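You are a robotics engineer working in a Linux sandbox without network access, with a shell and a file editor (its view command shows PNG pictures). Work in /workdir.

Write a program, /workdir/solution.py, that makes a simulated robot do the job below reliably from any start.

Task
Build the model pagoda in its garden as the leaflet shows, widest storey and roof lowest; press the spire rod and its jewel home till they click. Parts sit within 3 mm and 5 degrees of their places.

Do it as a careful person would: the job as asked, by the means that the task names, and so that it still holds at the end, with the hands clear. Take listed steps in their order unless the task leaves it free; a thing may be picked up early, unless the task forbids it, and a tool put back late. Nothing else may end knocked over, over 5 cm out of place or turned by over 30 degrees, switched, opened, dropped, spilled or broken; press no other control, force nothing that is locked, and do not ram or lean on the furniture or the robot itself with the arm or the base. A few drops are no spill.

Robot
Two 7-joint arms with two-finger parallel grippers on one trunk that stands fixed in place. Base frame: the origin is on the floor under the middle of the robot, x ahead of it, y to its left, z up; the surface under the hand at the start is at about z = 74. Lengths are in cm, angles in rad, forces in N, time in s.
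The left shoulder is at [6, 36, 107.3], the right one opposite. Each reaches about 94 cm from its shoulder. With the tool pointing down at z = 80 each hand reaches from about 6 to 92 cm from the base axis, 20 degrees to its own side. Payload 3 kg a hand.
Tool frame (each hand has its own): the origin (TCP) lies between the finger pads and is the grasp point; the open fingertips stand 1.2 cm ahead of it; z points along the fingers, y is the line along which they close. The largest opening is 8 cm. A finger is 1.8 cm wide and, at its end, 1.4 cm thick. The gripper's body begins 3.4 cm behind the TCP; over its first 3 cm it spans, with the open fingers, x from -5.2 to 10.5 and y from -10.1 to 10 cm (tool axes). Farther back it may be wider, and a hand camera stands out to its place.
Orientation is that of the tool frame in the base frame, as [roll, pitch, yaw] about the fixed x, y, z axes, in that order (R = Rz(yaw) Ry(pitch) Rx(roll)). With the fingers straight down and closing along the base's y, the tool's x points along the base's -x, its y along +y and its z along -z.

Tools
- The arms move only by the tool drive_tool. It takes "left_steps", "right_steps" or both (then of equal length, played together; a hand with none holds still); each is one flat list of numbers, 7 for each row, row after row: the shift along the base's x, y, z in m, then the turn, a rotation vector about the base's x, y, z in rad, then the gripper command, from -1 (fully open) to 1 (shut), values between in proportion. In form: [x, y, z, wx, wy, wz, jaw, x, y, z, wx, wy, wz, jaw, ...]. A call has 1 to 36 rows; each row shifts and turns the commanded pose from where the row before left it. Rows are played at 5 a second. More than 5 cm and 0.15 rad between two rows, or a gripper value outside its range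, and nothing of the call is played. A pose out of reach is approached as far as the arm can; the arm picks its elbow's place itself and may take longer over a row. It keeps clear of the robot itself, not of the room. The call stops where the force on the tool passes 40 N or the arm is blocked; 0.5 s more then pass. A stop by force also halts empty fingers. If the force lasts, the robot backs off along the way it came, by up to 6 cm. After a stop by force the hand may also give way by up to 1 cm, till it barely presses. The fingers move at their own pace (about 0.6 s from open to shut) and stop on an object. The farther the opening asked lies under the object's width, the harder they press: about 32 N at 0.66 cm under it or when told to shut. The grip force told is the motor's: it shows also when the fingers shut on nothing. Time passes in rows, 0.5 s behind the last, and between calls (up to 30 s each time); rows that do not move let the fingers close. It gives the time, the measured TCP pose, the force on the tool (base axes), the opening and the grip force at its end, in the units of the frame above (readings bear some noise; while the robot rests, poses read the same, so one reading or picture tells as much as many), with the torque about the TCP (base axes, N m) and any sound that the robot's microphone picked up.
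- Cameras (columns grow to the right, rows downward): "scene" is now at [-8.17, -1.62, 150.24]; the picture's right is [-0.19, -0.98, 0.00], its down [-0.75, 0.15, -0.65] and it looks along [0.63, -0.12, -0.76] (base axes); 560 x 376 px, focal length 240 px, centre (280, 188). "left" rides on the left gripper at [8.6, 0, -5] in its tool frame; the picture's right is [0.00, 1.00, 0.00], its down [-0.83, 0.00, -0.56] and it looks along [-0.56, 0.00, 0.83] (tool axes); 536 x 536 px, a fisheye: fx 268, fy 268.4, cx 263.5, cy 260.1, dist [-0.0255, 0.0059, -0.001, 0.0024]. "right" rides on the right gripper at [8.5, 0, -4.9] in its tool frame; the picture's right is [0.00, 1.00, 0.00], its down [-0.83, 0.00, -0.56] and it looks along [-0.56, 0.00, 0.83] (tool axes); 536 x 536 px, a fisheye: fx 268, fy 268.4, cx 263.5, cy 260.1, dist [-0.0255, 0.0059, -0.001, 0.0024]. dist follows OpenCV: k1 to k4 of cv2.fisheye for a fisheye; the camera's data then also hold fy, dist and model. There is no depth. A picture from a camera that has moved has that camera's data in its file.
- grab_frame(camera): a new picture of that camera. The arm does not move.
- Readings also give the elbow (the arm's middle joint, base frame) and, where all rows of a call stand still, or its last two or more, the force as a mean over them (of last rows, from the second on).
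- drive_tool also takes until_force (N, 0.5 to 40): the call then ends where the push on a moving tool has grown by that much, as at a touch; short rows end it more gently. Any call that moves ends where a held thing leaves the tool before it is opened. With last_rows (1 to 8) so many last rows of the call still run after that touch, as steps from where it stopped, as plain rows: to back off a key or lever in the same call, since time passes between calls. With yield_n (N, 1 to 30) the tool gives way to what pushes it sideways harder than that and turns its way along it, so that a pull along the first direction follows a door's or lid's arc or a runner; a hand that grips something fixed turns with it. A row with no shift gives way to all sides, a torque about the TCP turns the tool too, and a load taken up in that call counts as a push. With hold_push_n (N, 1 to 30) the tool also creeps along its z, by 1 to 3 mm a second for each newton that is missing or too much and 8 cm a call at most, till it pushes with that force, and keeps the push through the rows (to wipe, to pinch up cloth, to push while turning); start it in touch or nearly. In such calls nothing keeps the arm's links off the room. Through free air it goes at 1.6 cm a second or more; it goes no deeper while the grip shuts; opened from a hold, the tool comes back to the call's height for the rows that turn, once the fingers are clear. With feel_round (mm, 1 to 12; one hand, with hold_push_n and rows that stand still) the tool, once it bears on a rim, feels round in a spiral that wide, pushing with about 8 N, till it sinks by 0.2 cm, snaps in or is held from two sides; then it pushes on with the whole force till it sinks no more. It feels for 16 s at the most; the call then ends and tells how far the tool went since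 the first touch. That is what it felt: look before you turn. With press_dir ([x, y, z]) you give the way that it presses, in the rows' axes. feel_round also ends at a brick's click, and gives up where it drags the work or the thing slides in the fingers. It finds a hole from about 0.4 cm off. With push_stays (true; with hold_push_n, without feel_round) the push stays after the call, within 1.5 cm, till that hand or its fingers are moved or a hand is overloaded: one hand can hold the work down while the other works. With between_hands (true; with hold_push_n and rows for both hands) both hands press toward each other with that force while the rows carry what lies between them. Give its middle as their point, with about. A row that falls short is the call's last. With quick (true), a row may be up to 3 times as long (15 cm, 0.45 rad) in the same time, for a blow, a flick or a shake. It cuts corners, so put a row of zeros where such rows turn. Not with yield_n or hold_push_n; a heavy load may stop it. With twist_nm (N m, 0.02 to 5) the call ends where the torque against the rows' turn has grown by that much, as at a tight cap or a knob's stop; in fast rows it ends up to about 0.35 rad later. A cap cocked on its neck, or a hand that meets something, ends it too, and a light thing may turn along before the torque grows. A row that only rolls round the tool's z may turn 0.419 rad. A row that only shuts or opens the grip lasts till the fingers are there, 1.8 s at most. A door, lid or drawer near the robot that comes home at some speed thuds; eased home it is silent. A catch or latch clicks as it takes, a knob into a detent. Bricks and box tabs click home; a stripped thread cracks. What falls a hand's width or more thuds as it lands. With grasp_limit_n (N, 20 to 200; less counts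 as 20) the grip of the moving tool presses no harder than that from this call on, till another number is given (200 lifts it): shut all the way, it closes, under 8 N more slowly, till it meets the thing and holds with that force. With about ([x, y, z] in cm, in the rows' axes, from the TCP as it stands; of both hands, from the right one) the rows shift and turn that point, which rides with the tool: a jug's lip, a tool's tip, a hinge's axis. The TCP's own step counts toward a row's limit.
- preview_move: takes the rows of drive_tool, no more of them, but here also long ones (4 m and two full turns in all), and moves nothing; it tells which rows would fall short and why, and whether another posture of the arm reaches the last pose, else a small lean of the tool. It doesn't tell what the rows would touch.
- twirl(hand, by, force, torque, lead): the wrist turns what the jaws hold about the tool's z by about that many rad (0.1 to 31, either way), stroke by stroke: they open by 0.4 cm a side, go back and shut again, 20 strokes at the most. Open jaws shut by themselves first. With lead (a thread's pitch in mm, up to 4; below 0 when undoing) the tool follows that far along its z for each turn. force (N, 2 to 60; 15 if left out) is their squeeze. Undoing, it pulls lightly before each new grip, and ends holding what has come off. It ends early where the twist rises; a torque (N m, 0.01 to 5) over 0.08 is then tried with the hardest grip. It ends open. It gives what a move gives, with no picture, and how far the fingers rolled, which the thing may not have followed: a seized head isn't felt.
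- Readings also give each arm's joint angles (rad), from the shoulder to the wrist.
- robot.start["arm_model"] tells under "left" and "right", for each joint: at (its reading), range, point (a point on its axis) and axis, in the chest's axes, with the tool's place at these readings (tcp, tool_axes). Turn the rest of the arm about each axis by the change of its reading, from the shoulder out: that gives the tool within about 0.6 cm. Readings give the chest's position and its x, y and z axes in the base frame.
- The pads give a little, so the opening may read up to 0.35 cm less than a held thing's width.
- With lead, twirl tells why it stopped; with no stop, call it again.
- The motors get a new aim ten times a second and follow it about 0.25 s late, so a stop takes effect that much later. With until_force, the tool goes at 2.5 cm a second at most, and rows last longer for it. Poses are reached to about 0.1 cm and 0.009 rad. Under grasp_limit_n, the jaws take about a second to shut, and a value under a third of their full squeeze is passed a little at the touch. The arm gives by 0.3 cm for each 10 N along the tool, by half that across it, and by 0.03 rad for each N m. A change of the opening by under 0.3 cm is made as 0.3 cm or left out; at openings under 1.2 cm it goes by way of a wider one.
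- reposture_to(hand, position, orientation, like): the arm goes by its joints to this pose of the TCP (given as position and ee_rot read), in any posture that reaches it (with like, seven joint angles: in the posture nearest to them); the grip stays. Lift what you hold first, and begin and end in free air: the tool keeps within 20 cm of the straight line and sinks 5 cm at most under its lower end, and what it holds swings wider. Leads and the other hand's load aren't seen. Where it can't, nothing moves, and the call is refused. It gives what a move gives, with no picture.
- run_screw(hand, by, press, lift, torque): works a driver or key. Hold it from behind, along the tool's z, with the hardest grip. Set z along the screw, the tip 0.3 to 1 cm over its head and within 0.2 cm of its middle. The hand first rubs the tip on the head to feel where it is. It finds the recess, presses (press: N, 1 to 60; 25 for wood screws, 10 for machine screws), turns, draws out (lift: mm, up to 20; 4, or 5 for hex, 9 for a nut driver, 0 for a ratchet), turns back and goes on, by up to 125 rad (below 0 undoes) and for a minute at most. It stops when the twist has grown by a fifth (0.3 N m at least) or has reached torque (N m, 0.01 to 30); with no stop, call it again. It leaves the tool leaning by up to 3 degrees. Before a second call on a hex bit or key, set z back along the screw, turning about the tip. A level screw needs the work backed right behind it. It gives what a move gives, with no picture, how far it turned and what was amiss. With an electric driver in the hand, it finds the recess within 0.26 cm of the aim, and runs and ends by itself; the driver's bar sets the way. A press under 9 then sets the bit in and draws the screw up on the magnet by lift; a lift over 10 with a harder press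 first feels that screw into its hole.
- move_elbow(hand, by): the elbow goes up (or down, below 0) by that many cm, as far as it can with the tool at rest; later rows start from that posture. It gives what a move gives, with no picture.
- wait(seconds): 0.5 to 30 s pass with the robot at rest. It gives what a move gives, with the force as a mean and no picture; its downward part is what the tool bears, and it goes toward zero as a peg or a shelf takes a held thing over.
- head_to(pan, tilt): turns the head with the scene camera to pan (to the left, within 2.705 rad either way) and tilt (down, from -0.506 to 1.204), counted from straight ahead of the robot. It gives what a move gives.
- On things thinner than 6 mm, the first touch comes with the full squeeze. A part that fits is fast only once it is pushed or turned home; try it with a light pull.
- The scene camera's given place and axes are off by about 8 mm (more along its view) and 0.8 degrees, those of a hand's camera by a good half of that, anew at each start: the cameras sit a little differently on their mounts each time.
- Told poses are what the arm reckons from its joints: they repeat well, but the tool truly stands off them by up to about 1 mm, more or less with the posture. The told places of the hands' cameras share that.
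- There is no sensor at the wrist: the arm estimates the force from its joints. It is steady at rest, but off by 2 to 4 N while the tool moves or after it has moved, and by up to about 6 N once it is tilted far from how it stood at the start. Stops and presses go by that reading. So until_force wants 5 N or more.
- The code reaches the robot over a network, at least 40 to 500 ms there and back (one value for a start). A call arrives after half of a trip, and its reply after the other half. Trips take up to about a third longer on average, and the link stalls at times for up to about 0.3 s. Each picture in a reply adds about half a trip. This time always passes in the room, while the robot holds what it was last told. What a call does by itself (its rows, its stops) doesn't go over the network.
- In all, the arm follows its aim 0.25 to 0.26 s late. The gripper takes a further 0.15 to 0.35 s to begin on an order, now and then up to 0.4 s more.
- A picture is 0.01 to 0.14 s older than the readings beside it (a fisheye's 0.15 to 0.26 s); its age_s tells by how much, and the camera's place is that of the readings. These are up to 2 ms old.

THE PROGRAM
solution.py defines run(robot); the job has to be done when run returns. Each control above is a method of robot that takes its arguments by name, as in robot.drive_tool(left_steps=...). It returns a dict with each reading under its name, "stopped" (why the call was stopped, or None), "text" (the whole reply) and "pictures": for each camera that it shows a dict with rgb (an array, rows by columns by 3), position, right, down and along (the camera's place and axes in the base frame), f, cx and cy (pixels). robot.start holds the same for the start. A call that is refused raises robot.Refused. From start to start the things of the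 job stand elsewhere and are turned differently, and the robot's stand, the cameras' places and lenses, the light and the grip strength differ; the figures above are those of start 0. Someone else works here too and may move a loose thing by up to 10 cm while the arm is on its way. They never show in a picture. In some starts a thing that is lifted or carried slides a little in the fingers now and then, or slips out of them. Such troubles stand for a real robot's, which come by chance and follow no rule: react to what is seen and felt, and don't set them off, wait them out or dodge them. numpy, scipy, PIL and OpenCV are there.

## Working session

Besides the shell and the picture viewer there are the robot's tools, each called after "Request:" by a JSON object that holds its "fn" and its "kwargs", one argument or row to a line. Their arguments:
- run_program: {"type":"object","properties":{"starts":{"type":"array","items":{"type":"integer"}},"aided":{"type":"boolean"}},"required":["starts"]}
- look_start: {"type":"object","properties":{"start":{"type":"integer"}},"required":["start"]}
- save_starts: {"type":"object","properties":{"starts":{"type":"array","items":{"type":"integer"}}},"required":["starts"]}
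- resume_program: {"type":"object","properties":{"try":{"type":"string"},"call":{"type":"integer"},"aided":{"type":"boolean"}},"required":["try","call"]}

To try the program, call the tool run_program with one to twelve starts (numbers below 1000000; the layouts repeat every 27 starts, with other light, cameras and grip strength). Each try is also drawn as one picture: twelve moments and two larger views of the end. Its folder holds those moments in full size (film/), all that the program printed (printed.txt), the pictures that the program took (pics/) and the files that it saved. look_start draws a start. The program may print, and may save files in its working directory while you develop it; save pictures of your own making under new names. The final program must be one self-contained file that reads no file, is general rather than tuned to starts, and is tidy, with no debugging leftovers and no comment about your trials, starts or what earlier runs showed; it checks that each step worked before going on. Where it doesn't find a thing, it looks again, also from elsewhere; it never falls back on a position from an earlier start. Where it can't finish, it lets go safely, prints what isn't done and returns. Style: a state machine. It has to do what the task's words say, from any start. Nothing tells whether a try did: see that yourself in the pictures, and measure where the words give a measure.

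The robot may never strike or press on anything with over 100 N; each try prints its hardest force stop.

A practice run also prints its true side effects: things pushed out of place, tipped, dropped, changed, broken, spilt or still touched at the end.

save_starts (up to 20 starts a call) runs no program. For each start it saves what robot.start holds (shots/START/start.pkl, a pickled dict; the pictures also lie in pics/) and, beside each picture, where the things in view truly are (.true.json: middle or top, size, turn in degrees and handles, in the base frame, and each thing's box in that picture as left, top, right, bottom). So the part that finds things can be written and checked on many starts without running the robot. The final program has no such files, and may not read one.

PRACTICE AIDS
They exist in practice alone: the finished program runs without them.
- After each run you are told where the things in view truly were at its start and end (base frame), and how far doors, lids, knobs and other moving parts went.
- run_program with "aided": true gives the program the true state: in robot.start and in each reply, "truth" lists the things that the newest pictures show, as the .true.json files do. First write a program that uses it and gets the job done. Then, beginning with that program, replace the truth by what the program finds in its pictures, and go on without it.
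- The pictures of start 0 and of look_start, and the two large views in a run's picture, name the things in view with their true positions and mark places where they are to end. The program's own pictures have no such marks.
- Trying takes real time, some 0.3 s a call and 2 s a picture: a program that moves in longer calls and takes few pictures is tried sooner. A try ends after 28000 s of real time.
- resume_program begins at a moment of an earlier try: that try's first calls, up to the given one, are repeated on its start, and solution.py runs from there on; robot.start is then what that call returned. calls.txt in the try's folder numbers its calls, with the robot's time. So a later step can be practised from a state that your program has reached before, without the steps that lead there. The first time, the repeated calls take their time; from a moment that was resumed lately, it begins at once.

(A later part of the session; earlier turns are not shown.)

```bash
cd /workdir && grep -v "travel failed" runs/042_start7/trace.txt | cut -c1-200 | tail -90
```

```text
   [134] creep STOP miss 0.06 -0.04 0.17 F 0.2 -2.5 0.4 T 0.27 -0.02 0.05  
[137] t272 cpu82 choose 
[137] t272 cpu91 approach === VIA tree r c5.2 w2.7 t28/79 y127/-45 at 42.9 -34.6 75.6
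[141] t290 cpu91 grasp q0.36 at 42.99 -34.61 75.58
[144] t296 cpu91 lift 
[146] t300 cpu91 carry open 2.65 F19.2 spin0.00 yaw-53
[149] t310 cpu91 set_down 
   [150] creep STOP miss 0.01 -0.01 0.37 F -1.5 0.7 -0.2 T 0.09 0.03 0.26  
[153] t315 cpu91 choose 
[153] t315 cpu91 search missing ['tree']
[157] t325 cpu92 choose 
[157] t325 cpu94 approach === VIA tree l c2.7 w3.4 t7/7 y-144/-129 at 32.5 -26.0 75.4
[163] t342 cpu94 grasp q0.66 at 32.29 -26.09 75.45
[166] t349 cpu94 lift 
[168] t353 cpu94 carry open 2.65 F19.0 spin0.00 yaw-144
[170] t357 cpu94 set_down 
   [171] creep ok miss 0.07 -0.02 0.09 F -0.8 -1.3 3.0 T 0.19 -0.12 0.02  
[174] t363 cpu94 choose 
[174] t363 cpu103 approach === VIA tree r c5.2 w2.7 t22/79 y47/-45 at 43.5 -35.0 75.5
[180] t384 cpu103 grasp q0.81 at 43.70 -34.81 75.47
[183] t391 cpu103 lift 
[185] t395 cpu103 carry open 2.69 F19.0 spin0.00 yaw-133
[188] t403 cpu103 set_down 
   [189] creep ok miss -0.03 0.01 -0.04 F -1.1 0.5 0.5 T 0.06 -0.01 0.17  
[192] t409 cpu103 choose 
[192] t409 cpu104 approach === tree l c0.0 w2.7 t1/0 y170/-135 at 37.7 -22.6 78.0
[199] t426 cpu104 grasp q0.73 at 37.43 -22.66 78.07
[202] t432 cpu104 lift 
[205] t436 cpu105 carry open 2.65 F18.3 spin0.87 yaw116
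[207] t441 cpu105 watch 
[209] t447 cpu105 align observer az-120 rise22 d24 t34
   [211] joint 0.06 0.04 2.09 / 0.0 -0.1 -0.2 grip 0.04 -0.04 0.20 / -0.5 -1.0 -2.1 q0.68 base q0.73 drift -0.00 0.02 -0.01 garden 59.80 -15.03 74.00
[215] t452 cpu106 align 
   [217] joint -0.07 -0.00 1.14 / -0.0 -0.0 0.3 grip 0.06 -0.09 0.20 / -0.6 -0.8 -2.1 q0.71 base q0.72 drift -0.00 0.04 0.01 garden 59.78 -15.01 74.02
[217] t452 cpu107 insert 
   [222] creep ok 0.03 0.03 -0.01 / -0.0 -0.0 -0.2 F 0.0 -0.3 3.2 T 0.15 -0.25 -0.01  
[222] t461 cpu107 release 
[225] t466 cpu107 verify 
[229] t472 cpu108 tick_off 
[229] t472 cpu108 choose miss 0.00 0.02 -0.01 0d ax -0.00 -0.02 q0.73
[229] t472 cpu108 approach === stair l c1.1 w3.0 t0/0 y17/-0 at 71.6 10.4 75.0
[232] t480 cpu109 grasp q0.82 at 71.34 10.35 74.93
[235] t486 cpu109 lift 
[236] t488 cpu109 carry open 2.96 F24.4 spin0.00 yaw18
[238] t493 cpu109 watch 
   DROP stair by -0.4 -0.4 1.1 seat 56.9 -15.0 75.5 truth {(56.6 -15.4 76.6 0)}
[242] t498 cpu109 recover 
[244] t502 cpu109 locate 
   ASKEW@253 stair 56.5 -15.4 76.6 2d q0.78
[253] t512 cpu117 choose miss -0.43 -0.39 1.02 2d ax -0.43 -0.39 q0.78
[253] t512 cpu118 approach === stair r c1.1 w3.0 t2/0 y0/-0 at 56.5 -15.4 76.6
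[259] t531 cpu118 grasp q0.48 at 56.06 -15.38 76.54
[262] t537 cpu118 lift 
[263] t539 cpu118 carry open 2.92 F25.3 spin0.00 yaw1
[265] t541 cpu118 watch 
[267] t549 cpu119 align observer az75 rise12 d26 t44
   [269] joint -0.12 -0.06 2.54 / 0.1 2.4 -0.5 grip 0.09 -0.08 0.38 / 0.1 2.5 -0.3 q0.44 base q0.68 drift 0.00 -0.00 -0.00 garden 59.98 -14.99 74.01
[269] t549 cpu120 take_back 
[273] t561 cpu120 set_down 
   [274] creep STOP -0.93 -0.43 1.36 / 0.1 -1.4 0.6 F -0.4 0.4 1.1 T -0.01 -0.01 -0.07  
[277] t567 cpu121 choose 
[277] t567 cpu122 approach === stair r c1.0 w3.0 t1/0 y7/-0 at 56.7 -14.9 76.9
[280] t572 cpu122 grasp q0.31 at 56.77 -14.90 76.95
[283] t578 cpu122 recover 
[286] t582 cpu123 choose 
[286] t582 cpu123 search missing ['stair']
   STRAY@302 stair 62 -32 74 -> 61.3 -32.6 74.0 145d q0.50
[325] t702 cpu215 choose 
[325] t702 cpu243 search missing ['stair']
   STRAY@392 stair 62 -31 74 -> 61.7 -32.3 75.1 125d q0.48
   STRAY@401 stair 61 -32 74 -> 60.9 -32.8 73.5 142d q0.56
[401] t923 cpu432 choose 
[401] t923 cpu447 approach === VIA middling roof r c0.3 w3.4 t0/0 y-15/-45 at 60.1 -37.8 75.4
[404] t957 cpu447 grasp q0.78 at 60.11 -37.70 75.42
[407] t964 cpu447 lift 
[408] t966 cpu447 carry open 3.37 F25.2 spin0.00 yaw75
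[410] t969 cpu447 set_down 
   [411] creep STOP miss 0.05 0.02 0.14 F -0.8 -2.0 -0.4 T 0.14 -0.04 0.03  
[414] t975 cpu447 choose 
[414] t975 cpu460 approach === VIA middling roof r c1.2 w3.4 t15/15 y-45/-0 at 45.6 -39.9 75.4
[417] t991 cpu460 grasp q0.70 at 45.59 -39.93 75.44
[420] t998 cpu460 lift 
[421] t1000 cpu460 carry open 3.37 F24.9 spin0.00 yaw45
[423] t1004 cpu460 set_down 
   [424] creep STOP miss 0.04 0.03 0.14 F -0.8 0.0 -0.3 T 0.00 -0.17 0.07  
[427] t1010 cpu460 choose 
[427] t1010 cpu471 search missing ['stair']
   STRAY@460 stair 69 -16 74 -> 68.4 -15.6 73.9 119d q0.36
[530] t1270 cpu575 choose 
GAVE UP
```

```bash
cd /workdir && cat src/4_arms.py
```

```text
# ---------------------------------------------------------------- arms

OPEN = 8.0
CAMERA = np.array([8.6, 0.0, -5.5])
PALM_BOXES = [((-2.5, -10.1, -6.5), (2.5, 10.1, -3.4)), ((-3.3, -10.1, -11.0), (3.3, 10.1, -6.5)),
              ((-5.2, -1.8, -8.5), (-2.5, 1.8, -4.4))]
CAMERA_BOXES = [((7.0, -1.8, -9.0), (10.7, 1.8, -4.4)), ((2.5, -1.6, -12.0), (9.0, 1.6, -6.5))]
LINK_RADIUS = 6.5
ARM_MARGIN = 2.2


def finger_boxes(opening):
    inner = opening / 2
    boxes = [((-0.9, inner, -1.1), (0.9, inner + 1.4, 1.2)),
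             ((-1.0, inner + 0.3, -3.4), (1.0, inner + 2.7, -1.1))]
    return boxes + [((a[0], -b[1], a[2]), (b[0], -a[1], b[2])) for a, b in boxes]


def hand_boxes(opening):
    return finger_boxes(opening) + PALM_BOXES + CAMERA_BOXES


@lru_cache(maxsize=32)
def hand_kind(opening, with_camera):
    """A hand as a thing that hides others from a camera."""
    shape = Shape()
    boxes = finger_boxes(opening) + PALM_BOXES + [((-6, -6, -27), (6, 6, -11))] + CAMERA_BOXES * with_camera
    for box in boxes:
        shape.solid(UNSEEN, box_corners(*box))
    return Kind("hand", shape.finish(), UNSEEN, 1)


def box_gap(tools, boxes, spheres, ground=TABLE):
    """For each tool pose, the room between its boxes and the table or the nearest sphere."""
    corners = np.vstack([box_corners(*box) for box in boxes])
    gaps = (tools[:, 2, :3] @ corners.T).min(1) + tools[:, 2, 3] - ground
    low, high = np.array(boxes, np.float32).transpose(1, 0, 2)
    for i, tool in enumerate(tools):
        local = (spheres[:, :3] - tool[:3, 3]) @ tool[:3, :3]
        outside = np.maximum(low.min(0) - local, local - high.max(0)).max(1)
        near = outside < spheres[:, 3] + 3
        if near.any():
            local = local[near, None].astype(np.float32)
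            beyond = np.maximum(low - local, local - high)
            room = (length(np.maximum(beyond, 0)) + np.minimum(beyond.max(2), 0)).min(1)
            gaps[i] = min(gaps[i], (room - spheres[near, 3]).min())
    return gaps


class Arm:
    """One arm: its kinematics, its latest readings and what it holds."""

    def __init__(self, side, start):
        model = start["arm_model"][side]
        chest = frame(start["chest position"])
        chest[:3, :3] = np.transpose(start["chest axes"])
        self.side = side
        self.sign = 1 if side == "left" else -1
        self.zero = np.array(model["at"])
        self.limits = np.array(model["range"]).T
        self.points = placed(chest, model["point"])
        self.axes = unit(np.array(model["axis"]) @ chest[:3, :3].T)
        self.tool = chest @ frame(model["tcp"], Rotation.from_matrix(np.transpose(model["tool_axes"])).as_rotvec())
        self.park = pointing((33, 56 * self.sign, TABLE + 28), 0.5 * self.sign)
        self.lens = Lens(start["pictures"][side])
        self.mount = np.eye(4)
        self.asked = OPEN
        self.load = None
        self.grip = None
        self.width = self.spin_support = 0
        self.shunned = []
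        self.read(start)
        self.aim = self.pose
        self.park_joints = self.solve(self.park[None])[0][0]
        self.parked = self.spheres_at(self.park, self.park_joints)

    def read(self, reply):
        turn = Rotation.from_euler("xyz", reply[self.side + "_ee_rot"]).as_rotvec()
        self.pose = frame(reply[self.side + "_position"], turn)
        self.joints = np.array(reply[self.side + "_joint angles"])
        self.opening = reply[self.side + "_opening"]
        self.squeeze = reply[self.side + "_finger_force"]
        if self.load:
            self.load.pose = self.pose @ self.grip

    def take(self, body, hold):
        body.held, self.load = True, body
        self.grip, self.width, self.spin_support = inverse(hold), self.opening, 0

    @property
    def holding(self):
        return self.opening > 0.6 * self.width and self.squeeze > 8

    @property
    def twist(self):
        """How far the upper arm has turned from the posture in which the elbow is on top."""
        return abs(self.joints[2])

    def forward(self, joints):
        """Tool poses, joint axes and joint points for rows of joint angles."""
        moved = np.tile(np.eye(4), (len(joints), 1, 1))
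        axes, points = [], []
        for axis, point, angle in zip(self.axes, self.points, (joints - self.zero).T):
            axes.append(moved[:, :3, :3] @ axis)
            points.append(moved[:, :3, :3] @ point + moved[:, :3, 3])
            cross, angle = np.cross(np.eye(3), axis), angle[:, None, None]
            turn = np.eye(3) + np.sin(angle) * cross + (1 - np.cos(angle)) * (cross @ cross)
            moved[:, :3, :3] = moved[:, :3, :3] @ turn
            moved[:, :3, 3] = points[-1] - moved[:, :3, :3] @ point
        return moved @ self.tool, np.stack(axes, 1), np.stack(points, 1)

    def solve(self, tools):
        """Joint angles for tool poses, and how much each strains the arm: inf if out of reach."""
        offset = tools[:, :2, 3] - 15 * tools[:, :2, 2] - self.points[0, :2]
        bearing = np.arctan2(offset[:, 1], offset[:, 0])
        joints = np.tile([0, 0.4, 0, 1.8, 0, 1.0, 0], (len(tools), 1))
        joints[:, 0] = bearing
        joints[:, 6] = bearing - np.arctan2(-tools[:, 0, 1], tools[:, 1, 1])
        for step in range(22):
            poses, axes, points = self.forward(joints)
            twist = np.cross(poses[:, :3, :3], tools[:, :3, :3], axis=1).sum(2) / 2
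            error = np.c_[(tools[:, :3, 3] - poses[:, :3, 3]) / 30, twist]
            slope = np.concatenate([np.cross(axes, poses[:, None, :3, 3] - points) / 30, axes], 2)
            settle = -joints * [0, 0, 0.4, 0, 0.1, 0, 0] * (step < 14)
            wanted = error - np.einsum("nij,ni->nj", slope, settle)
            damping = (0.05 if step < 14 else 0.001) * np.eye(6)
            pull = np.linalg.solve(slope.transpose(0, 2, 1) @ slope + damping, wanted[..., None])
            change = (slope @ pull)[..., 0] + settle
            joints += change / np.maximum(1, abs(change).max(1) / 0.5)[:, None]
            joints[:, :6] = joints[:, :6].clip(*self.limits[:, :6])
        middle = self.limits[:, 6].mean()
        joints[:, 6] = middle + wrapped(joints[:, 6] - middle)
        low, high = np.array([[-2.5, -1.0, -1.0, 0.55, -2.2, -0.4, self.limits[0, 6] + 0.1],
                              [2.5, 1.9, 1.0, 2.92, 2.2, 2.6, self.limits[1, 6] - 0.1]])
        spare = np.minimum(joints - low, high - joints)
        reached = (length(error) < 0.004) & (spare.min(1) > 0)
        return joints, np.where(reached, (np.maximum(0.4 - spare, 0) ** 2).sum(1) * 6, np.inf)

    def spin_to(self, joints):
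        """How far the tool turns about itself on the joints' direct way to these angles."""
        poses = self.forward(np.linspace(self.joints, joints, 12))[0]
        yaws = np.unwrap([swing_and_yaw(pose)[1] for pose in poses])
        return yaws[-1] - yaws[0]

    def links(self, joints):
        """Middles of the spheres that cover wrist and forearm."""
        poses, _, points = self.forward(joints)
        wrist = [poses[:, :3, 3] - back * poses[:, :3, 2] for back in (15, 21)]
        forearm = [points[:, 5] + s * (points[:, 3] - points[:, 5]) for s in (0, 0.2, 0.4, 0.6, 0.8)]
        return np.stack(wrist + forearm, 1)

    def link_gap(self, joints, spheres):
        links = self.links(joints)
        gaps = links[..., 2].min(1) - TABLE
        tall = spheres[spheres[:, 2] + spheres[:, 3] > links[..., 2].min() - LINK_RADIUS - 3][::3]
        if len(tall):
            gaps = np.minimum(gaps, [(length(row[:, None] - tall[:, :3]) - tall[:, 3]).min() for row in links])
        return gaps - LINK_RADIUS

    def blind(self, own):
        """The hand as it hides things from its own camera or from the other one."""
        return Body(hand_kind(round(self.opening, 1), not own), self.pose)

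    def spheres(self):
        return self.spheres_at(self.pose, self.joints)

    def spheres_at(self, tool, joints):
        """This arm as an obstacle for the other one."""
        grids = [np.array(list(product(*[np.linspace(a, b, int((b - a) / 1.7) + 2) for a, b in zip(*box)])))
                 for box in hand_boxes(self.opening)]
        hand = placed(tool, np.vstack(grids))
        links = np.repeat(self.links(joints[None])[0], 3, axis=0)
        return np.vstack([np.c_[hand, np.full(len(hand), ARM_MARGIN)],
                          np.c_[links, np.full(len(links), LINK_RADIUS + ARM_MARGIN)]])


def rows_for(start, poses, opening):
    rows = []
    for last, pose in zip([start] + poses, poses):
        rows += [*(pose[:3, 3] - last[:3, 3]) / 100, *turn_between(last, pose), 1 - opening / 4]
    return [float(number) for number in rows]


class Rig:
    """Moves the arms and takes their pictures."""

    def __init__(self, robot):
        self.robot = robot
        self.arms = [Arm(side, robot.start) for side in ("right", "left")]
        self.clicked = False

    def other(self, arm):
        return self.arms[arm is self.arms[0]]

    def read(self, reply):
        """Takes in a reply's readings; tells whether its move went through."""
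        for arm in self.arms:
            arm.read(reply)
        self.clicked |= any(word in str(reply.get("heard")) for word in ("snap", "click"))
        return not reply["stopped"] and not any("out of reach" in key for key in reply)

    def drive(self, arm, poses, **guard):
        """Leads the tool through these poses; tells whether it got to the last."""
        rows, goal = rows_for(arm.aim, poses + poses[-1:], arm.asked), poses[-1]
        calls = (self.robot.drive_tool(**{arm.side + "_steps": rows[first:first + 36 * 7]}, **guard)
                 for first in range(0, len(rows), 36 * 7))
        try:
            arrived = all(map(self.read, calls))
        except self.robot.Refused:
            arrived = False
        miss = arm.pose[:3, 3] - goal[:3, 3]
        arm.aim = arm.pose
        if arrived and length(miss) < 1.5:
            # The commanded pose lasts from call to call, so only a share of a small miss is made up for.
            arm.aim = frame(goal[:3, 3] + 0.35 * miss, 0.35 * turn_between(goal, arm.pose)) @ frame(-goal[:3, 3]) @ goal
        return arrived and length(miss) < 1.5

    def creep(self, arm, goal, stride=0.45, force=8):
        """A slow straight move that ends at a touch."""
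        return self.drive(arm, straight(arm.aim, goal, stride), until_force=force)

    def steer(self, arm, goal):
        """Moves to a pose near by as exactly as the arm can."""
        for _ in range(3 * self.creep(arm, goal, 0.4)):
            if length(arm.pose[:2, 3] - goal[:2, 3]) > 0.02 or length(turn_between(arm.pose, goal)) > 0.004:
                self.drive(arm, [goal])

    def set_jaws(self, arm, opening, **limit):
        arm.asked = min(opening, OPEN)
        self.drive(arm, [arm.aim] * 3, **limit)

    def untwist(self, arm):
        """Gives a parked arm its usual posture back."""
        angles = Rotation.from_matrix(arm.park[:3, :3]).as_euler("xyz")
        with suppress(self.robot.Refused):
            self.read(self.robot.reposture_to(hand=arm.side, position=arm.park[:3, 3].tolist(),
                                              orientation=angles.tolist(), like=arm.park_joints.tolist()))
        arm.aim = arm.pose

    def look(self, arm):
        picture = self.robot.grab_frame(camera=arm.side)["pictures"][arm.side]
        return View(picture, arm, [each.blind(each is arm) for each in self.arms])

    def route(self, arm, goal, spheres):
        """The lowest clear way to a pose, as legs up, across and down; None if there is none."""
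        joints, strain = arm.solve(goal[None])
        if np.isinf(strain[0]):
            return None
        spin = arm.spin_to(joints[0])
        boxes = hand_boxes(arm.opening) + finger_boxes(max(arm.asked, arm.opening))
        leeway = box_gap(arm.pose[None], boxes, spheres)[0]
        loaded, lowest, stride = boxes, TABLE + 11.5, 4.5
        if arm.load:
            corners = placed(arm.grip, arm.load.shape.corners)
            loaded = boxes + [(corners.min(0), corners.max(0))]
            lowest, stride = TABLE + 5 + length(arm.grip[:3, 3]), 3.5
        for height in np.arange(lowest, TABLE + 42, 2.0):
            start, end = [lifted(max(height - pose[2, 3], 0)) @ pose for pose in (arm.pose, goal)]
            legs = [straight(arm.pose, start, 3), sweep(start, end, spin, stride), straight(end, goal, 3)]
            across = np.array([start] + sweep(start, end, spin, 1.5))
            if box_gap(across, loaded, spheres).min() < 1.5:
                continue
            for leg, least in (legs[0], min(0.3, leeway - 0.3)), (legs[2], 0.3):
                if box_gap(np.array(leg), boxes, spheres).min() < least:
                    return None
            if arm.link_gap(arm.solve(across[::2])[0], spheres).min() > 1:
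                return [leg for leg in legs if len(leg) > 1]
        return None

    def allowed(self, arm, legs):
        """Asks the robot whether it can follow these legs."""
        poses = [pose for leg in legs for pose in leg[::-1][::4][::-1]]
        try:
            reply = poses and self.robot.preview_move(**{arm.side + "_steps": rows_for(arm.pose, poses, arm.asked)})
        except self.robot.Refused:
            return False
        return not any("fall short" in key for key in reply)

    def travel(self, arm, goal, spheres):
        """Goes to a pose through free air; tells whether it got there."""
        legs = self.route(arm, goal, np.vstack([spheres, self.other(arm).spheres()]))
        if legs is None or not self.allowed(arm, legs):
            return False
        poses = [pose for leg in legs for pose in leg + leg[-1:]]
        return not poses or self.drive(arm, poses)


def vantage(target, yaw, rise, distance, tilt):
    """The tool pose whose camera looks at a point along this yaw, from this far and this steeply."""
    tool = pointing((0, 0, 0), yaw, tilt)
    eye = target + distance * np.array([-np.cos(rise) * np.cos(yaw), -np.cos(rise) * np.sin(yaw), np.sin(rise)])
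    return frame(eye - tool[:3, :3] @ CAMERA) @ tool
```

```bash
cd /workdir && export PYTHONPATH=$PYTHONPATH:. && ls runs/042_start7 | head -30; cat v/show.py; cat replay.py; grep -n "grab_frame" runs/042_start7/calls.txt | sed -n 1,200p | awk -F: '{print $2}' | cut -c1-60 | sed -n 55,85p
```

```text
calls.txt
film
film.png
j_108.png
j_211.png
j_217.png
j_253.png
j_269.png
j_302.png
j_392.png
j_401.png
j_460.png
job_108_choose.pkl
job_108_search.pkl
job_120_approach.pkl
job_120_choose.pkl
job_126_grasp.pkl
job_129_lift.pkl
job_131_carry.pkl
job_133_set_down.pkl
job_137_approach.pkl
job_137_choose.pkl
job_141_grasp.pkl
job_144_lift.pkl
job_146_carry.pkl
job_149_set_down.pkl
job_153_choose.pkl
job_153_search.pkl
job_157_approach.pkl
job_157_choose.pkl
"""run:call[:x,y,z,half] ... crops of raw views with the known bodies"""
from replay import *
def view_at(run,n):
    cps=[c for c in checkpoints(run,'*') if c<n]
    job,p=at(run,cps[-1]); skip_to(job,p,n-1); name,kw,r=p.log[n-p.base]; assert name=='grab_frame',(n,name)
    return job,job.rig.look(job.rig.arms[kw['camera']=='left'])
if __name__=='__main__':
  ims=[]
  for a in sys.argv[1:]:
    run,n,*rest=a.split(':'); n=int(n)
    if not run[0].isdigit() or '_' not in run: run=sorted(glob.glob(f'runs/*_start{run}'))[-1][5:]
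    while at(run,checkpoints(run,'*')[0])[1].log[n][0]!='grab_frame': n+=1
    job,v=view_at(run,n); crop=None
    if rest and rest[0]!='n':
        *c,h=map(float,rest[0].split(',')); sh=Shape(); sh.solid(0,box_corners([-h]*3,[h]*3)); crop=[Body(Kind('',sh.finish(),0,1),frame(c))]
    ims.append(draw(v,[] if rest and rest[-1]=='n' else job.scene.bodies,(),380,crop,a+f' {n}',pad=0))
  sheet(ims,'v/a.png',min(4,len(ims)))
"""dev only: a job from a checkpoint, fed from the log"""
import glob,os,sys
from dbg import *
import rec,devrun
from devhooks import off,f2
LOGS={}
def at(run,n,name='*'):
    if run not in LOGS: LOGS.clear(); LOGS[run]=rec.Player(run)
    p=LOGS[run]
    job,name,n,_=devrun.load_job(glob.glob(f'/workdir/runs/{run}/job_{n}_{name}.pkl')[0],p)
    first=min(int(os.path.basename(f).split('_')[1]) for f in glob.glob(f'/workdir/runs/{run}/job_*.pkl'))
    p.base=first if p.log[1][0]!='grab_frame' or first!=65 and os.path.exists(f'/workdir/runs/{run}/resumed') else 0
    p.base=first if os.path.exists(f'/workdir/runs/{run}/resumed') else 0
    p.n=n-p.base
    return job,p
def skip_to(job,p,n):
    """feeds the readings up to call n"""
    while p.n+p.base<n:
        p.n+=1; r=p.log[p.n][2]
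        if isinstance(r,dict) and 'left_position' in r: job.rig.read(r)
def checkpoints(run,name): return sorted(int(os.path.basename(f).split('_')[1]) for f in glob.glob(f'/workdir/runs/{run}/job_*_{name}.pkl'))
268 549.4 s grab_frame
269 549.6 s grab_frame
277 567.5 s grab_frame
280 571.9 s grab_frame
286 581.9 s grab_frame
291 593.7 s grab_frame
296 604.8 s grab_frame
299 606.8 s grab_frame
302 614.8 s grab_frame
306 654.0 s grab_frame
310 665.4 s grab_frame
317 687.0 s grab_frame
322 696.6 s grab_frame
325 701.9 s grab_frame
330 741.0 s grab_frame
333 745.5 s grab_frame
336 748.9 s grab_frame
339 754.5 s grab_frame
345 765.5 s grab_frame
350 783.1 s grab_frame
353 786.5 s grab_frame
356 792.1 s grab_frame
359 796.3 s grab_frame
364 813.3 s grab_frame
369 830.2 s grab_frame
372 833.9 s grab_frame
375 839.5 s grab_frame
378 843.8 s grab_frame
383 855.7 s grab_frame
386 870.4 s grab_frame
389 874.0 s grab_frame
```

```bash
cd /workdir && cat src/3_vision.py
```

```text
# ---------------------------------------------------------------- pictures

# log(R/G) and log(B/G) of each colour, against the table's
TINTS = [(PLAIN, 0, 0), (SLATE, -0.07, 0.12), (WOOD, 0.15, -0.28), (BROWN, 0.28, -0.2), (RED, 0.55, -0.12),
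         (RED, 1.0, -0.25), (GREEN, -0.24, -0.32), (GREEN, -0.42, -0.3), (GOLD, 0.2, -0.7), (GOLD, 0.3, -1.2)]


def tint_table():
    tints = np.array(TINTS)
    steps = (np.arange(256) - 128) / 64
    grid = np.stack(np.meshgrid(steps, steps, indexing="ij"), -1)
    return tints[length(grid[:, :, None] - tints[:, 1:]).argmin(2), 0].astype(np.uint8)


def likeness_table():
    """How much a pixel's colour (column) speaks for a surface's colour (row)."""
    table = np.full((9, 9), -0.4, np.float32)
    table[:, PLAIN], table[:, STONE], table[:, UNSEEN] = -1, -0.7, 0
    for one, other, likeness in [(STONE, SLATE, 0), (WOOD, BROWN, 0.5), (WOOD, GOLD, 0.2), (GOLD, BROWN, 0.1),
                                 (RED, BROWN, 0.3)]:
        table[one, other] = table[other, one] = likeness
    np.fill_diagonal(table, 1)
    table[UNSEEN] = 0
    return table


TINT_TABLE, LIKENESS = tint_table(), likeness_table()


class Lens:
    """A fisheye's mapping between directions and pixels."""

    def __init__(self, picture):
        self.focal = np.array([picture["f"], picture["fy"]])
        self.centre = np.array([picture["cx"], picture["cy"]])
        self.series = np.r_[np.ravel(picture["dist"])[::-1], 1]
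        self.size = np.array(picture["rgb"].shape[1::-1])
        flat = (np.stack(np.meshgrid(*map(np.arange, self.size)), -1) - self.centre) / self.focal
        bent = angle = length(flat)
        for _ in range(5):
            angle = bent / np.polyval(self.series, angle ** 2)
        self.rays = np.dstack([unit(flat) * np.sin(angle)[..., None], np.cos(angle)]).astype(np.float32)
        self.lit = bent < 1.06
        self.lit[[0, -1]] = self.lit[:, [0, -1]] = False

    def project(self, local):
        angle = np.arctan2(length(local[..., :2]), local[..., 2])
        bent = angle * np.polyval(self.series, np.minimum(angle, 1.5) ** 2)
        return self.centre + self.focal * unit(local[..., :2]) * bent[..., None]


def blocked(eye, points, bodies):
    """Which of the points one of the bodies hides from this eye."""
    reach, sight = length(points - eye), unit(points - eye)
    hidden = np.zeros(len(points), bool)
    for body in bodies:
        middle = body.middle - eye
        nearest = np.clip(sight @ middle, 0, reach)
        near = ~hidden & (length(sight * nearest[:, None] - middle) < body.shape.radius)
        if near.any():
            origin = (eye - body.pose[:3, 3]) @ body.pose[:3, :3]
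            hidden[near] = body.shape.cast(origin, sight[near] @ body.pose[:3, :3], 0.03)[0] < reach[near]
    return hidden


class View:
    """One picture of a hand camera, and where that camera stood."""

    def __init__(self, picture, arm, hands):
        self.arm, self.lens, self.hands = arm, arm.lens, hands
        axes = np.transpose([picture[axis] for axis in ("right", "down", "along")])
        self.told = frame(picture["position"], Rotation.from_matrix(axes).as_rotvec())
        self.drift = np.zeros(6)
        self.pose = self.told @ arm.mount
        self.image = cv2.GaussianBlur(np.ascontiguousarray(picture["rgb"]), (0, 0), 0.6)

    @property
    def eye(self):
        return self.pose[:3, 3]

    def smoothed(self):
        return cv2.GaussianBlur(self.image.astype(np.float32), (0, 0), 0.8) + 4

    @cached_property
    def labels(self):
        """Each pixel's colour class."""
        smooth = self.smoothed()
        rays = self.lens.rays[::6, ::6].reshape(-1, 3) @ self.pose[:3, :3].T
        spots = self.eye + rays * ((self.eye[2] - TABLE) / np.maximum(-rays[:, 2], 1e-3))[:, None]
        colours = smooth[::6, ::6].reshape(-1, 3)
        table = in_work_area(spots) & self.lens.lit[::6, ::6].ravel() & (colours.max(1) < 252)
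        colours = colours[table] if table.sum() > 200 else colours
        tints = np.log(colours[:, ::2] / colours[:, 1:2])
        pale = (abs(tints) < 0.25).all(1) & (colours[:, 1] >= np.percentile(colours[:, 1], 40))
        white = np.median(tints[pale], 0) if pale.any() else 0
        tint = np.log(smooth[..., ::2] / smooth[..., 1:2]) - white
        index = np.clip(tint * 64 + 128.5, 0, 255).astype(np.uint8)
        labels = TINT_TABLE[index[..., 0], index[..., 1]]
        light = np.where(labels == GREEN, np.percentile(colours[:, 1], 80), smooth[..., 1])
        around = cv2.morphologyEx(light[::4, ::4], cv2.MORPH_CLOSE, np.ones((19, 19)))
        dark = light < 0.86 * cv2.resize(around, light.shape[::-1])
        labels[(labels == PLAIN) & dark] = STONE
        labels[smooth.min(2) > 215] = PLAIN
        labels[~self.lens.lit] = UNSEEN
        return labels

    @cached_property
    def ridges(self):
        """For each of eight directions, how clearly each pixel lies on an edge across it."""
        smooth = self.smoothed()
        slopes = np.stack([cv2.Sobel(smooth, -1, *order) / 8 for order in ((1, 0), (0, 1))], -1)
        slopes = np.take_along_axis(slopes, length(slopes).argmax(2)[..., None, None], 2)[:, :, 0]
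        slopes *= 255 / (length(slopes) + 0.025 * smooth[..., 1] + 1)[..., None]
        return np.array([np.uint8(abs(slopes @ np.float32(way[:2]))) for way in circle(1, 0)[:8]])

    def project(self, points):
        return self.lens.project((points - self.eye) @ self.pose[:3, :3])

    def index(self, pixels):
        """Rows and columns of these pixels, kept within the picture."""
        pixels = np.clip(pixels + 0.5, 0, self.lens.size - 1).astype(int)
        return pixels[..., 1], pixels[..., 0]

    def hidden(self, points, bodies):
        """Which of the points lie behind one of the bodies or a hand, or out of the picture."""
        return ~self.lens.lit[self.index(self.project(points))] | blocked(self.eye, points, [*self.hands, *bodies])

    def outline(self, body, others):
        """The body's visible edge points, their pixels, and the edges' normals in the picture."""
        points, tangents = body.shape.outline(placed(inverse(body.pose), self.eye))
        points = placed(body.pose, points)
        pixels = self.project(points)
        along = self.project(points + 0.01 * tangents @ body.pose[:3, :3].T) - pixels
        shown = length(along) * length(points - self.eye) > 0.003 * self.lens.focal[0]
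        shown &= ~self.hidden(points, [body] + [other for other in others if other is not body])
        return points[shown], pixels[shown], unit(along[shown])[:, ::-1] * (-1, 1)

    def render(self, body, step):
        """The pixels, every step, that the body covers; its surface points and colours there."""
        pixels = self.project(placed(body.pose, body.shape.skin[::3]))
        low = np.clip(pixels.min(0) - 6, 0, self.lens.size).astype(int) // step * step
        high = np.clip(pixels.max(0) + 7, 0, self.lens.size).astype(int)
        pixels = np.mgrid[low[0]:high[0]:step, low[1]:high[1]:step].reshape(2, -1).T
        rays = self.lens.rays[pixels[:, 1], pixels[:, 0]] @ self.pose[:3, :3].T
        depth, colours = body.shape.cast(placed(inverse(body.pose), self.eye), rays @ body.pose[:3, :3])
        hit = np.isfinite(depth)
        return pixels[hit], self.eye + rays[hit] * depth[hit, None], colours[hit]

    def face(self, body, others):
        """Some hundred pixels of the body's visible surface, their colours, and their spacing."""
        size = body.shape.radius * self.lens.focal[0] / length(body.middle - self.eye)
        step = max(1, int(size / 11))
        pixels, points, colours = self.render(body, step)
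        shown = ~self.hidden(points, [other for other in others if other is not body])
        return pixels[shown], colours[shown], step

    def probe(self, pixels, normals, reach):
        """The offset of the likeliest edge along each normal, and its contrast."""
        steps = np.arange(-reach - 1, reach + 1.01, 0.25)
        line = pixels[:, None] + steps[:, None] * normals[:, None]
        beside = normals[:, None, ::-1] * (-1, 1)
        profile = sum(cv2.remap(self.image, np.float32(line + k * beside), None, cv2.INTER_CUBIC).astype(np.float32)
                      for k in (-1, 0, 1)) / 3
        slope = cv2.blur(length(profile[:, 4:] - profile[:, :-4]), (3, 1))
        before, here, after, steps = slope[:, :-2], slope[:, 1:-1], slope[:, 2:], steps[3:-3]
        merit = np.sqrt(here) * ((here >= before) & (here > after) & (here > 2.5)) * np.exp(-1.4 * (steps / reach) ** 2)
        best = np.arange(len(pixels)), merit.argmax(1)
        bend = np.minimum(before[best] - 2 * here[best] + after[best], -1e-6)
        offset = steps[best[1]] + np.clip((before[best] - after[best]) / bend, -1, 1) / 8
        return offset, here[best] * (merit[best] > 0)


def in_work_area(points):
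    return ((points[..., :2] > WORK_AREA[0]) & (points[..., :2] < WORK_AREA[1])).all(-1)


# ---------------------------------------------------------------- finding and measuring

@dataclass
class Freedom:
    """Bodies that may move as one, by about these amounts along and about a pose's axes."""
    bodies: list
    anchor: np.ndarray
    sigma: tuple


def resting(body, slack=1.0):
    return Freedom([body], frame(body.middle), (slack, slack, 0.03, 0.006, 0.006, 0.3))


def fit(freedoms, views, others, reaches, calibrate=None):
    """Moves the bodies until their edges lie on those in the pictures.

    Every view but the first may drift a little. With calibrate, an arm, its camera mount is fitted too.
    """
    starts = {body: body.pose for freedom in freedoms for body in freedom.bodies}
    others = list(dict.fromkeys([*others, *starts]))
    sigma = [freedom.sigma for freedom in freedoms] + [(0.1,) * 3 + (0.0015,) * 3] * len(views)
    sigma = np.array(sigma + [(1, 1, 1, 0.02, 0.02, 0.02) if calibrate else (1e-6,) * 6])
    sigma[len(freedoms)] *= 1 if calibrate else 1e-3
    state = np.zeros_like(sigma)
    if calibrate:
        state[len(freedoms):-1] = [view.drift for view in views]
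    mount = calibrate.mount if calibrate else None

    def apply():
        for body, start in starts.items():
            body.pose = start
        for freedom, twist in zip(freedoms, state):
            move = freedom.anchor @ frame(twist[:3], twist[3:]) @ inverse(freedom.anchor)
            for body in freedom.bodies:
                body.pose = move @ body.pose
        if calibrate:
            calibrate.mount = mount @ frame(state[-1, :3], state[-1, 3:])
        for view, twist in zip(views, state[len(freedoms):]):
            view.pose = view.told @ view.arm.mount @ frame(twist[:3], twist[3:])

    def levers(points, slopes, origin, axes):
        return np.c_[slopes @ axes, np.cross(points - origin, slopes) @ axes]

    apply()
    for reach in reaches:
        rows, offsets, contrasts = [], [], []
        for body, (v, view) in product(starts, enumerate(views)):
            points, pixels, normals = view.outline(body, others)
            if not len(points):
                continue
            nudged = view.project(points[:, None] + 0.01 * np.eye(3)) - pixels[:, None]
            slopes = np.einsum("nij,nj->ni", nudged, normals) / 0.01
            row = np.zeros((len(points), *state.shape))
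            for f, freedom in enumerate(freedoms):
                if body in freedom.bodies:
                    row[:, f] = levers(points, slopes, placed(freedom.anchor, state[f, :3]), freedom.anchor[:3, :3])
            row[:, -1] = row[:, len(freedoms) + v] = -levers(points, slopes, view.eye, view.pose[:3, :3])
            rows.append(row.reshape(len(points), -1) * sigma.ravel())
            for collected, values in zip((offsets, contrasts), view.probe(pixels, normals, reach)):
                collected.append(values)
        if not rows:
            return
        rows, offsets, contrasts = np.vstack(rows), np.concatenate(offsets), np.concatenate(contrasts)
        change = np.zeros(state.size)
        for _ in range(6):
            miss = (offsets - rows @ change) / (0.25 * reach)
            weighted = rows.T * (4 * np.minimum(contrasts / 14, 1) / (1 + miss ** 2) ** 2)
            change = np.linalg.solve(weighted @ rows + np.eye(state.size), weighted @ offsets - (state / sigma).ravel())
        state += change.reshape(state.shape) * sigma
        apply()


def evidence(bodies, views, others):
    """How well the pictures bear out the bodies' edges (0 to 1) and their colours (-1 to 1)."""
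    support, likeness = [[0]], [[0]]
    for body, view in product(bodies, views):
        _, pixels, normals = view.outline(body, others)
        if len(pixels) >= 8:
            offset, contrast = view.probe(pixels, normals, 2)
            support.append(np.minimum(contrast / 9, 1) * np.exp(-(offset / 0.8) ** 2))
            pixels, colours, _ = view.face(body, others)
            likeness.append(LIKENESS[colours, view.labels[view.index(pixels)]])
    return np.concatenate(support).mean(), np.concatenate(likeness).mean()


def agreement(body, views, others):
    support, likeness = evidence([body], views, others)
    return support * np.clip((1 + likeness) / 1.4, 0, 1)


def search(kind, poses, shifts, views, others):
    """For each pose, the shift at which the kind best matches the pictures; the best matches first."""
    matches = []
    for pose in poses:
        body = Body(kind, pose)
        score = np.zeros(len(shifts))
        for view in views:
            strides = np.array([1, view.lens.size[0]])
            slide = (view.project(body.middle + shifts) - view.project(body.middle)).round().astype(int) @ strides
            pixels, colours, _ = view.face(body, others)
            thin = slice(None, None, 1 + len(pixels) // 150)
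            if len(pixels):
                seen = view.labels.take(slide[:, None] + pixels[thin] @ strides, mode="clip")
                score += 0.5 * LIKENESS.take(seen + len(LIKENESS) * colours[thin]).mean(1)
            _, pixels, normals = view.outline(body, others)
            thin = slice(None, None, 1 + len(pixels) // 100)
            if len(pixels):
                ways = (np.arctan2(normals[:, 1], normals[:, 0]) * 8 / np.pi).round().astype(int) % 8
                places = ways * view.labels.size + pixels.round().astype(int) @ strides
                score += view.ridges.take(slide[:, None] + places[thin], mode="clip").mean(1) / 255
        body.pose, body.quality = frame(shifts[score.argmax()]) @ pose, score.max()
        matches.append(body)
    return sorted(matches, key=lambda match: -match.quality)


def best_fit(matches, views, others, freedom=resting):
    """Fits each of the matches; gives the one that the pictures bear out best."""
    for body in matches:
        fit([freedom(body)], views, others, (4, 3, 2, 1.5))
        body.quality = agreement(body, views, others)
    return max(matches, key=lambda match: match.quality, default=None)


def grid(axes, reach, step):
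    """Shifts within reach along two axes."""
    steps = np.arange(-round(reach / step), round(reach / step) + 1) * step
    return np.array(list(product(steps, steps))) @ axes
```

```bash
cd /workdir && export PYTHONPATH=$PYTHONPATH:. && python3 v/show.py 042_start7:253:57,-15,76,4 042_start7:259:57,-15,76,4 042_start7:268:57,-15,77,4 042_start7:269:57,-15,77,4 042_start7:277:57,-15,76,4 042_start7:280:57,-15,76,4 042_start7:286:57,-15,76,4 042_start7:291:57,-15,76,4
```

```text
(no output)
```

View /workdir/v/a.png

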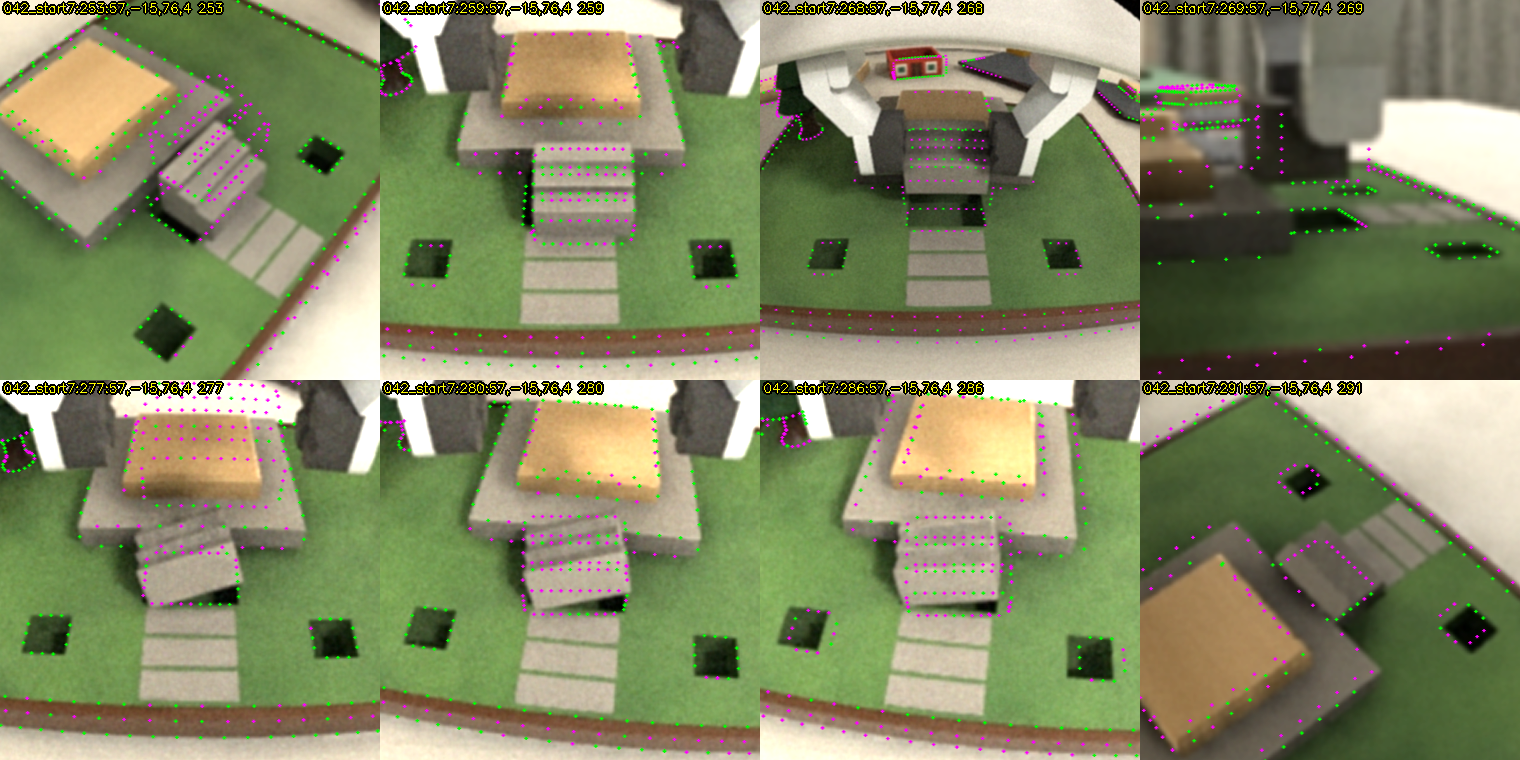

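```bash
cd /workdir && grep -v "travel failed" runs/042_start13/trace.txt | cut -c1-170 | grep -v "creep\|lift \|joint \|watch\|release\|verify" | tail -60
```

```text
[216] t517 cpu150 approach === tree r c0.0 w2.7 t0/0 y89/90 at 37.9 20.0 78.2
[221] t530 cpu150 grasp q0.84 at 38.05 20.14 78.21
[227] t540 cpu151 carry open 2.65 F18.6 spin0.90 yaw-82
[231] t553 cpu151 align observer az75 rise23 d24 t34
[237] t559 cpu153 align 
[239] t559 cpu154 insert 
[251] t581 cpu155 tick_off 
[251] t581 cpu155 choose miss 0.03 0.01 0.05 0d ax 0.01 -0.03 q0.76
[251] t581 cpu156 approach === stair l c1.2 w3.0 t8/7 y38/180 at 62.5 9.0 75.0
[256] t592 cpu156 grasp q0.88 at 62.36 8.90 74.96
[260] t601 cpu156 carry open 2.96 F25.1 spin0.00 yaw-142
   DROP stair by -0.4 -0.4 1.4 seat 57.1 -14.9 75.6 truth {(57.2 -14.9 76.5 29)}
[267] t617 cpu156 recover 
[269] t621 cpu156 locate 
   ASKEW@282 stair 57.3 -14.8 76.6 31d q0.66
[282] t643 cpu163 choose miss -0.28 -0.13 1.11 31d ax -0.28 -0.13 q0.65
[282] t643 cpu164 approach === stair l c3.9 w3.0 t16/23 y5/-0 at 57.3 -14.8 76.6
[287] t659 cpu164 grasp q0.72 at 57.11 -14.95 76.60
[291] t668 cpu164 carry open 2.94 F25.3 spin0.00 yaw2
[296] t681 cpu164 align observer az-30 rise22 d22 t34
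[302] t687 cpu166 align 
[304] t687 cpu167 tip_in 
[320] t717 cpu168 tick_off 
[320] t717 cpu168 choose miss -0.00 0.03 -0.01 1d ax -0.00 0.03 q0.81
[320] t717 cpu169 approach === lantern l c0.0 w2.3 t0/0 y1/180 at 60.4 19.7 76.4
[323] t722 cpu169 grasp q0.73 at 60.45 19.78 76.38
[327] t731 cpu169 carry open 2.18 F25.2 spin0.00 yaw-180
[331] t744 cpu169 align observer az-105 rise22 d29 t34
[337] t751 cpu171 align 
[339] t751 cpu172 insert 
[351] t771 cpu173 tick_off 
[351] t771 cpu173 choose miss 0.02 -0.03 0.01 0d ax 0.02 -0.03 q0.71
[351] t771 cpu173 approach === lantern l c0.0 w2.3 t0/0 y-85/-90 at 62.3 3.5 76.4
[354] t777 cpu174 grasp q0.69 at 62.30 3.50 76.40
[358] t785 cpu174 carry open 2.18 F24.7 spin0.00 yaw4
   DROP lantern by 0.0 -0.2 0.0 seat 54.6 -19.6 77.1 truth {(54.7 -10.5 77.1 0) (54.7 -17.1 76.7 87)}
[364] t794 cpu174 recover 
[366] t798 cpu174 locate 
   ASKEW@377 lantern 54.8 -17.1 76.3 39d q0.44
[377] t814 cpu181 choose miss 1.11 -0.92 -0.39 38d ax 0.93 1.10 q0.43
[377] t814 cpu181 search missing ['lantern']
   STRAY@404 lantern 89 37 78 -> 87.5 38.5 77.6 93d q0.20
   STRAY@413 lantern 87 40 79 -> 86.3 38.4 79.5 127d q0.17
[426] t963 cpu257 choose 
[426] t963 cpu264 approach === VIA lantern l c2.3 w2.3 t0/0 y-90/0 at 54.7 -17.1 76.7
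[431] t989 cpu265 grasp q0.70 at 54.59 -17.21 76.66
[435] t997 cpu265 carry open 1.95 F25.0 spin0.00 yaw90
[437] t1002 cpu265 set_down 
[441] t1008 cpu265 choose 
[441] t1008 cpu266 approach === lantern r c5.3 w2.3 t49/38 y179/90 at 37.9 -4.9 75.0
[445] t1016 cpu266 choose 
[445] t1016 cpu267 approach === lantern r c8.5 w2.3 t49/38 y179/90 at 37.9 -4.9 75.0
[446] t1016 cpu267 choose 
[446] t1016 cpu268 approach === lantern r c11.7 w2.3 t49/38 y179/90 at 37.9 -4.9 75.0
[447] t1016 cpu268 choose 
[447] t1016 cpu269 approach === lantern r c14.9 w2.3 t42/45 y179/90 at 37.9 -4.9 75.0
[448] t1016 cpu269 choose 
[448] t1016 cpu270 approach === lantern r c18.0 w2.3 t49/38 y179/90 at 37.9 -4.9 75.0
[449] t1016 cpu270 choose 
GAVE UP
```

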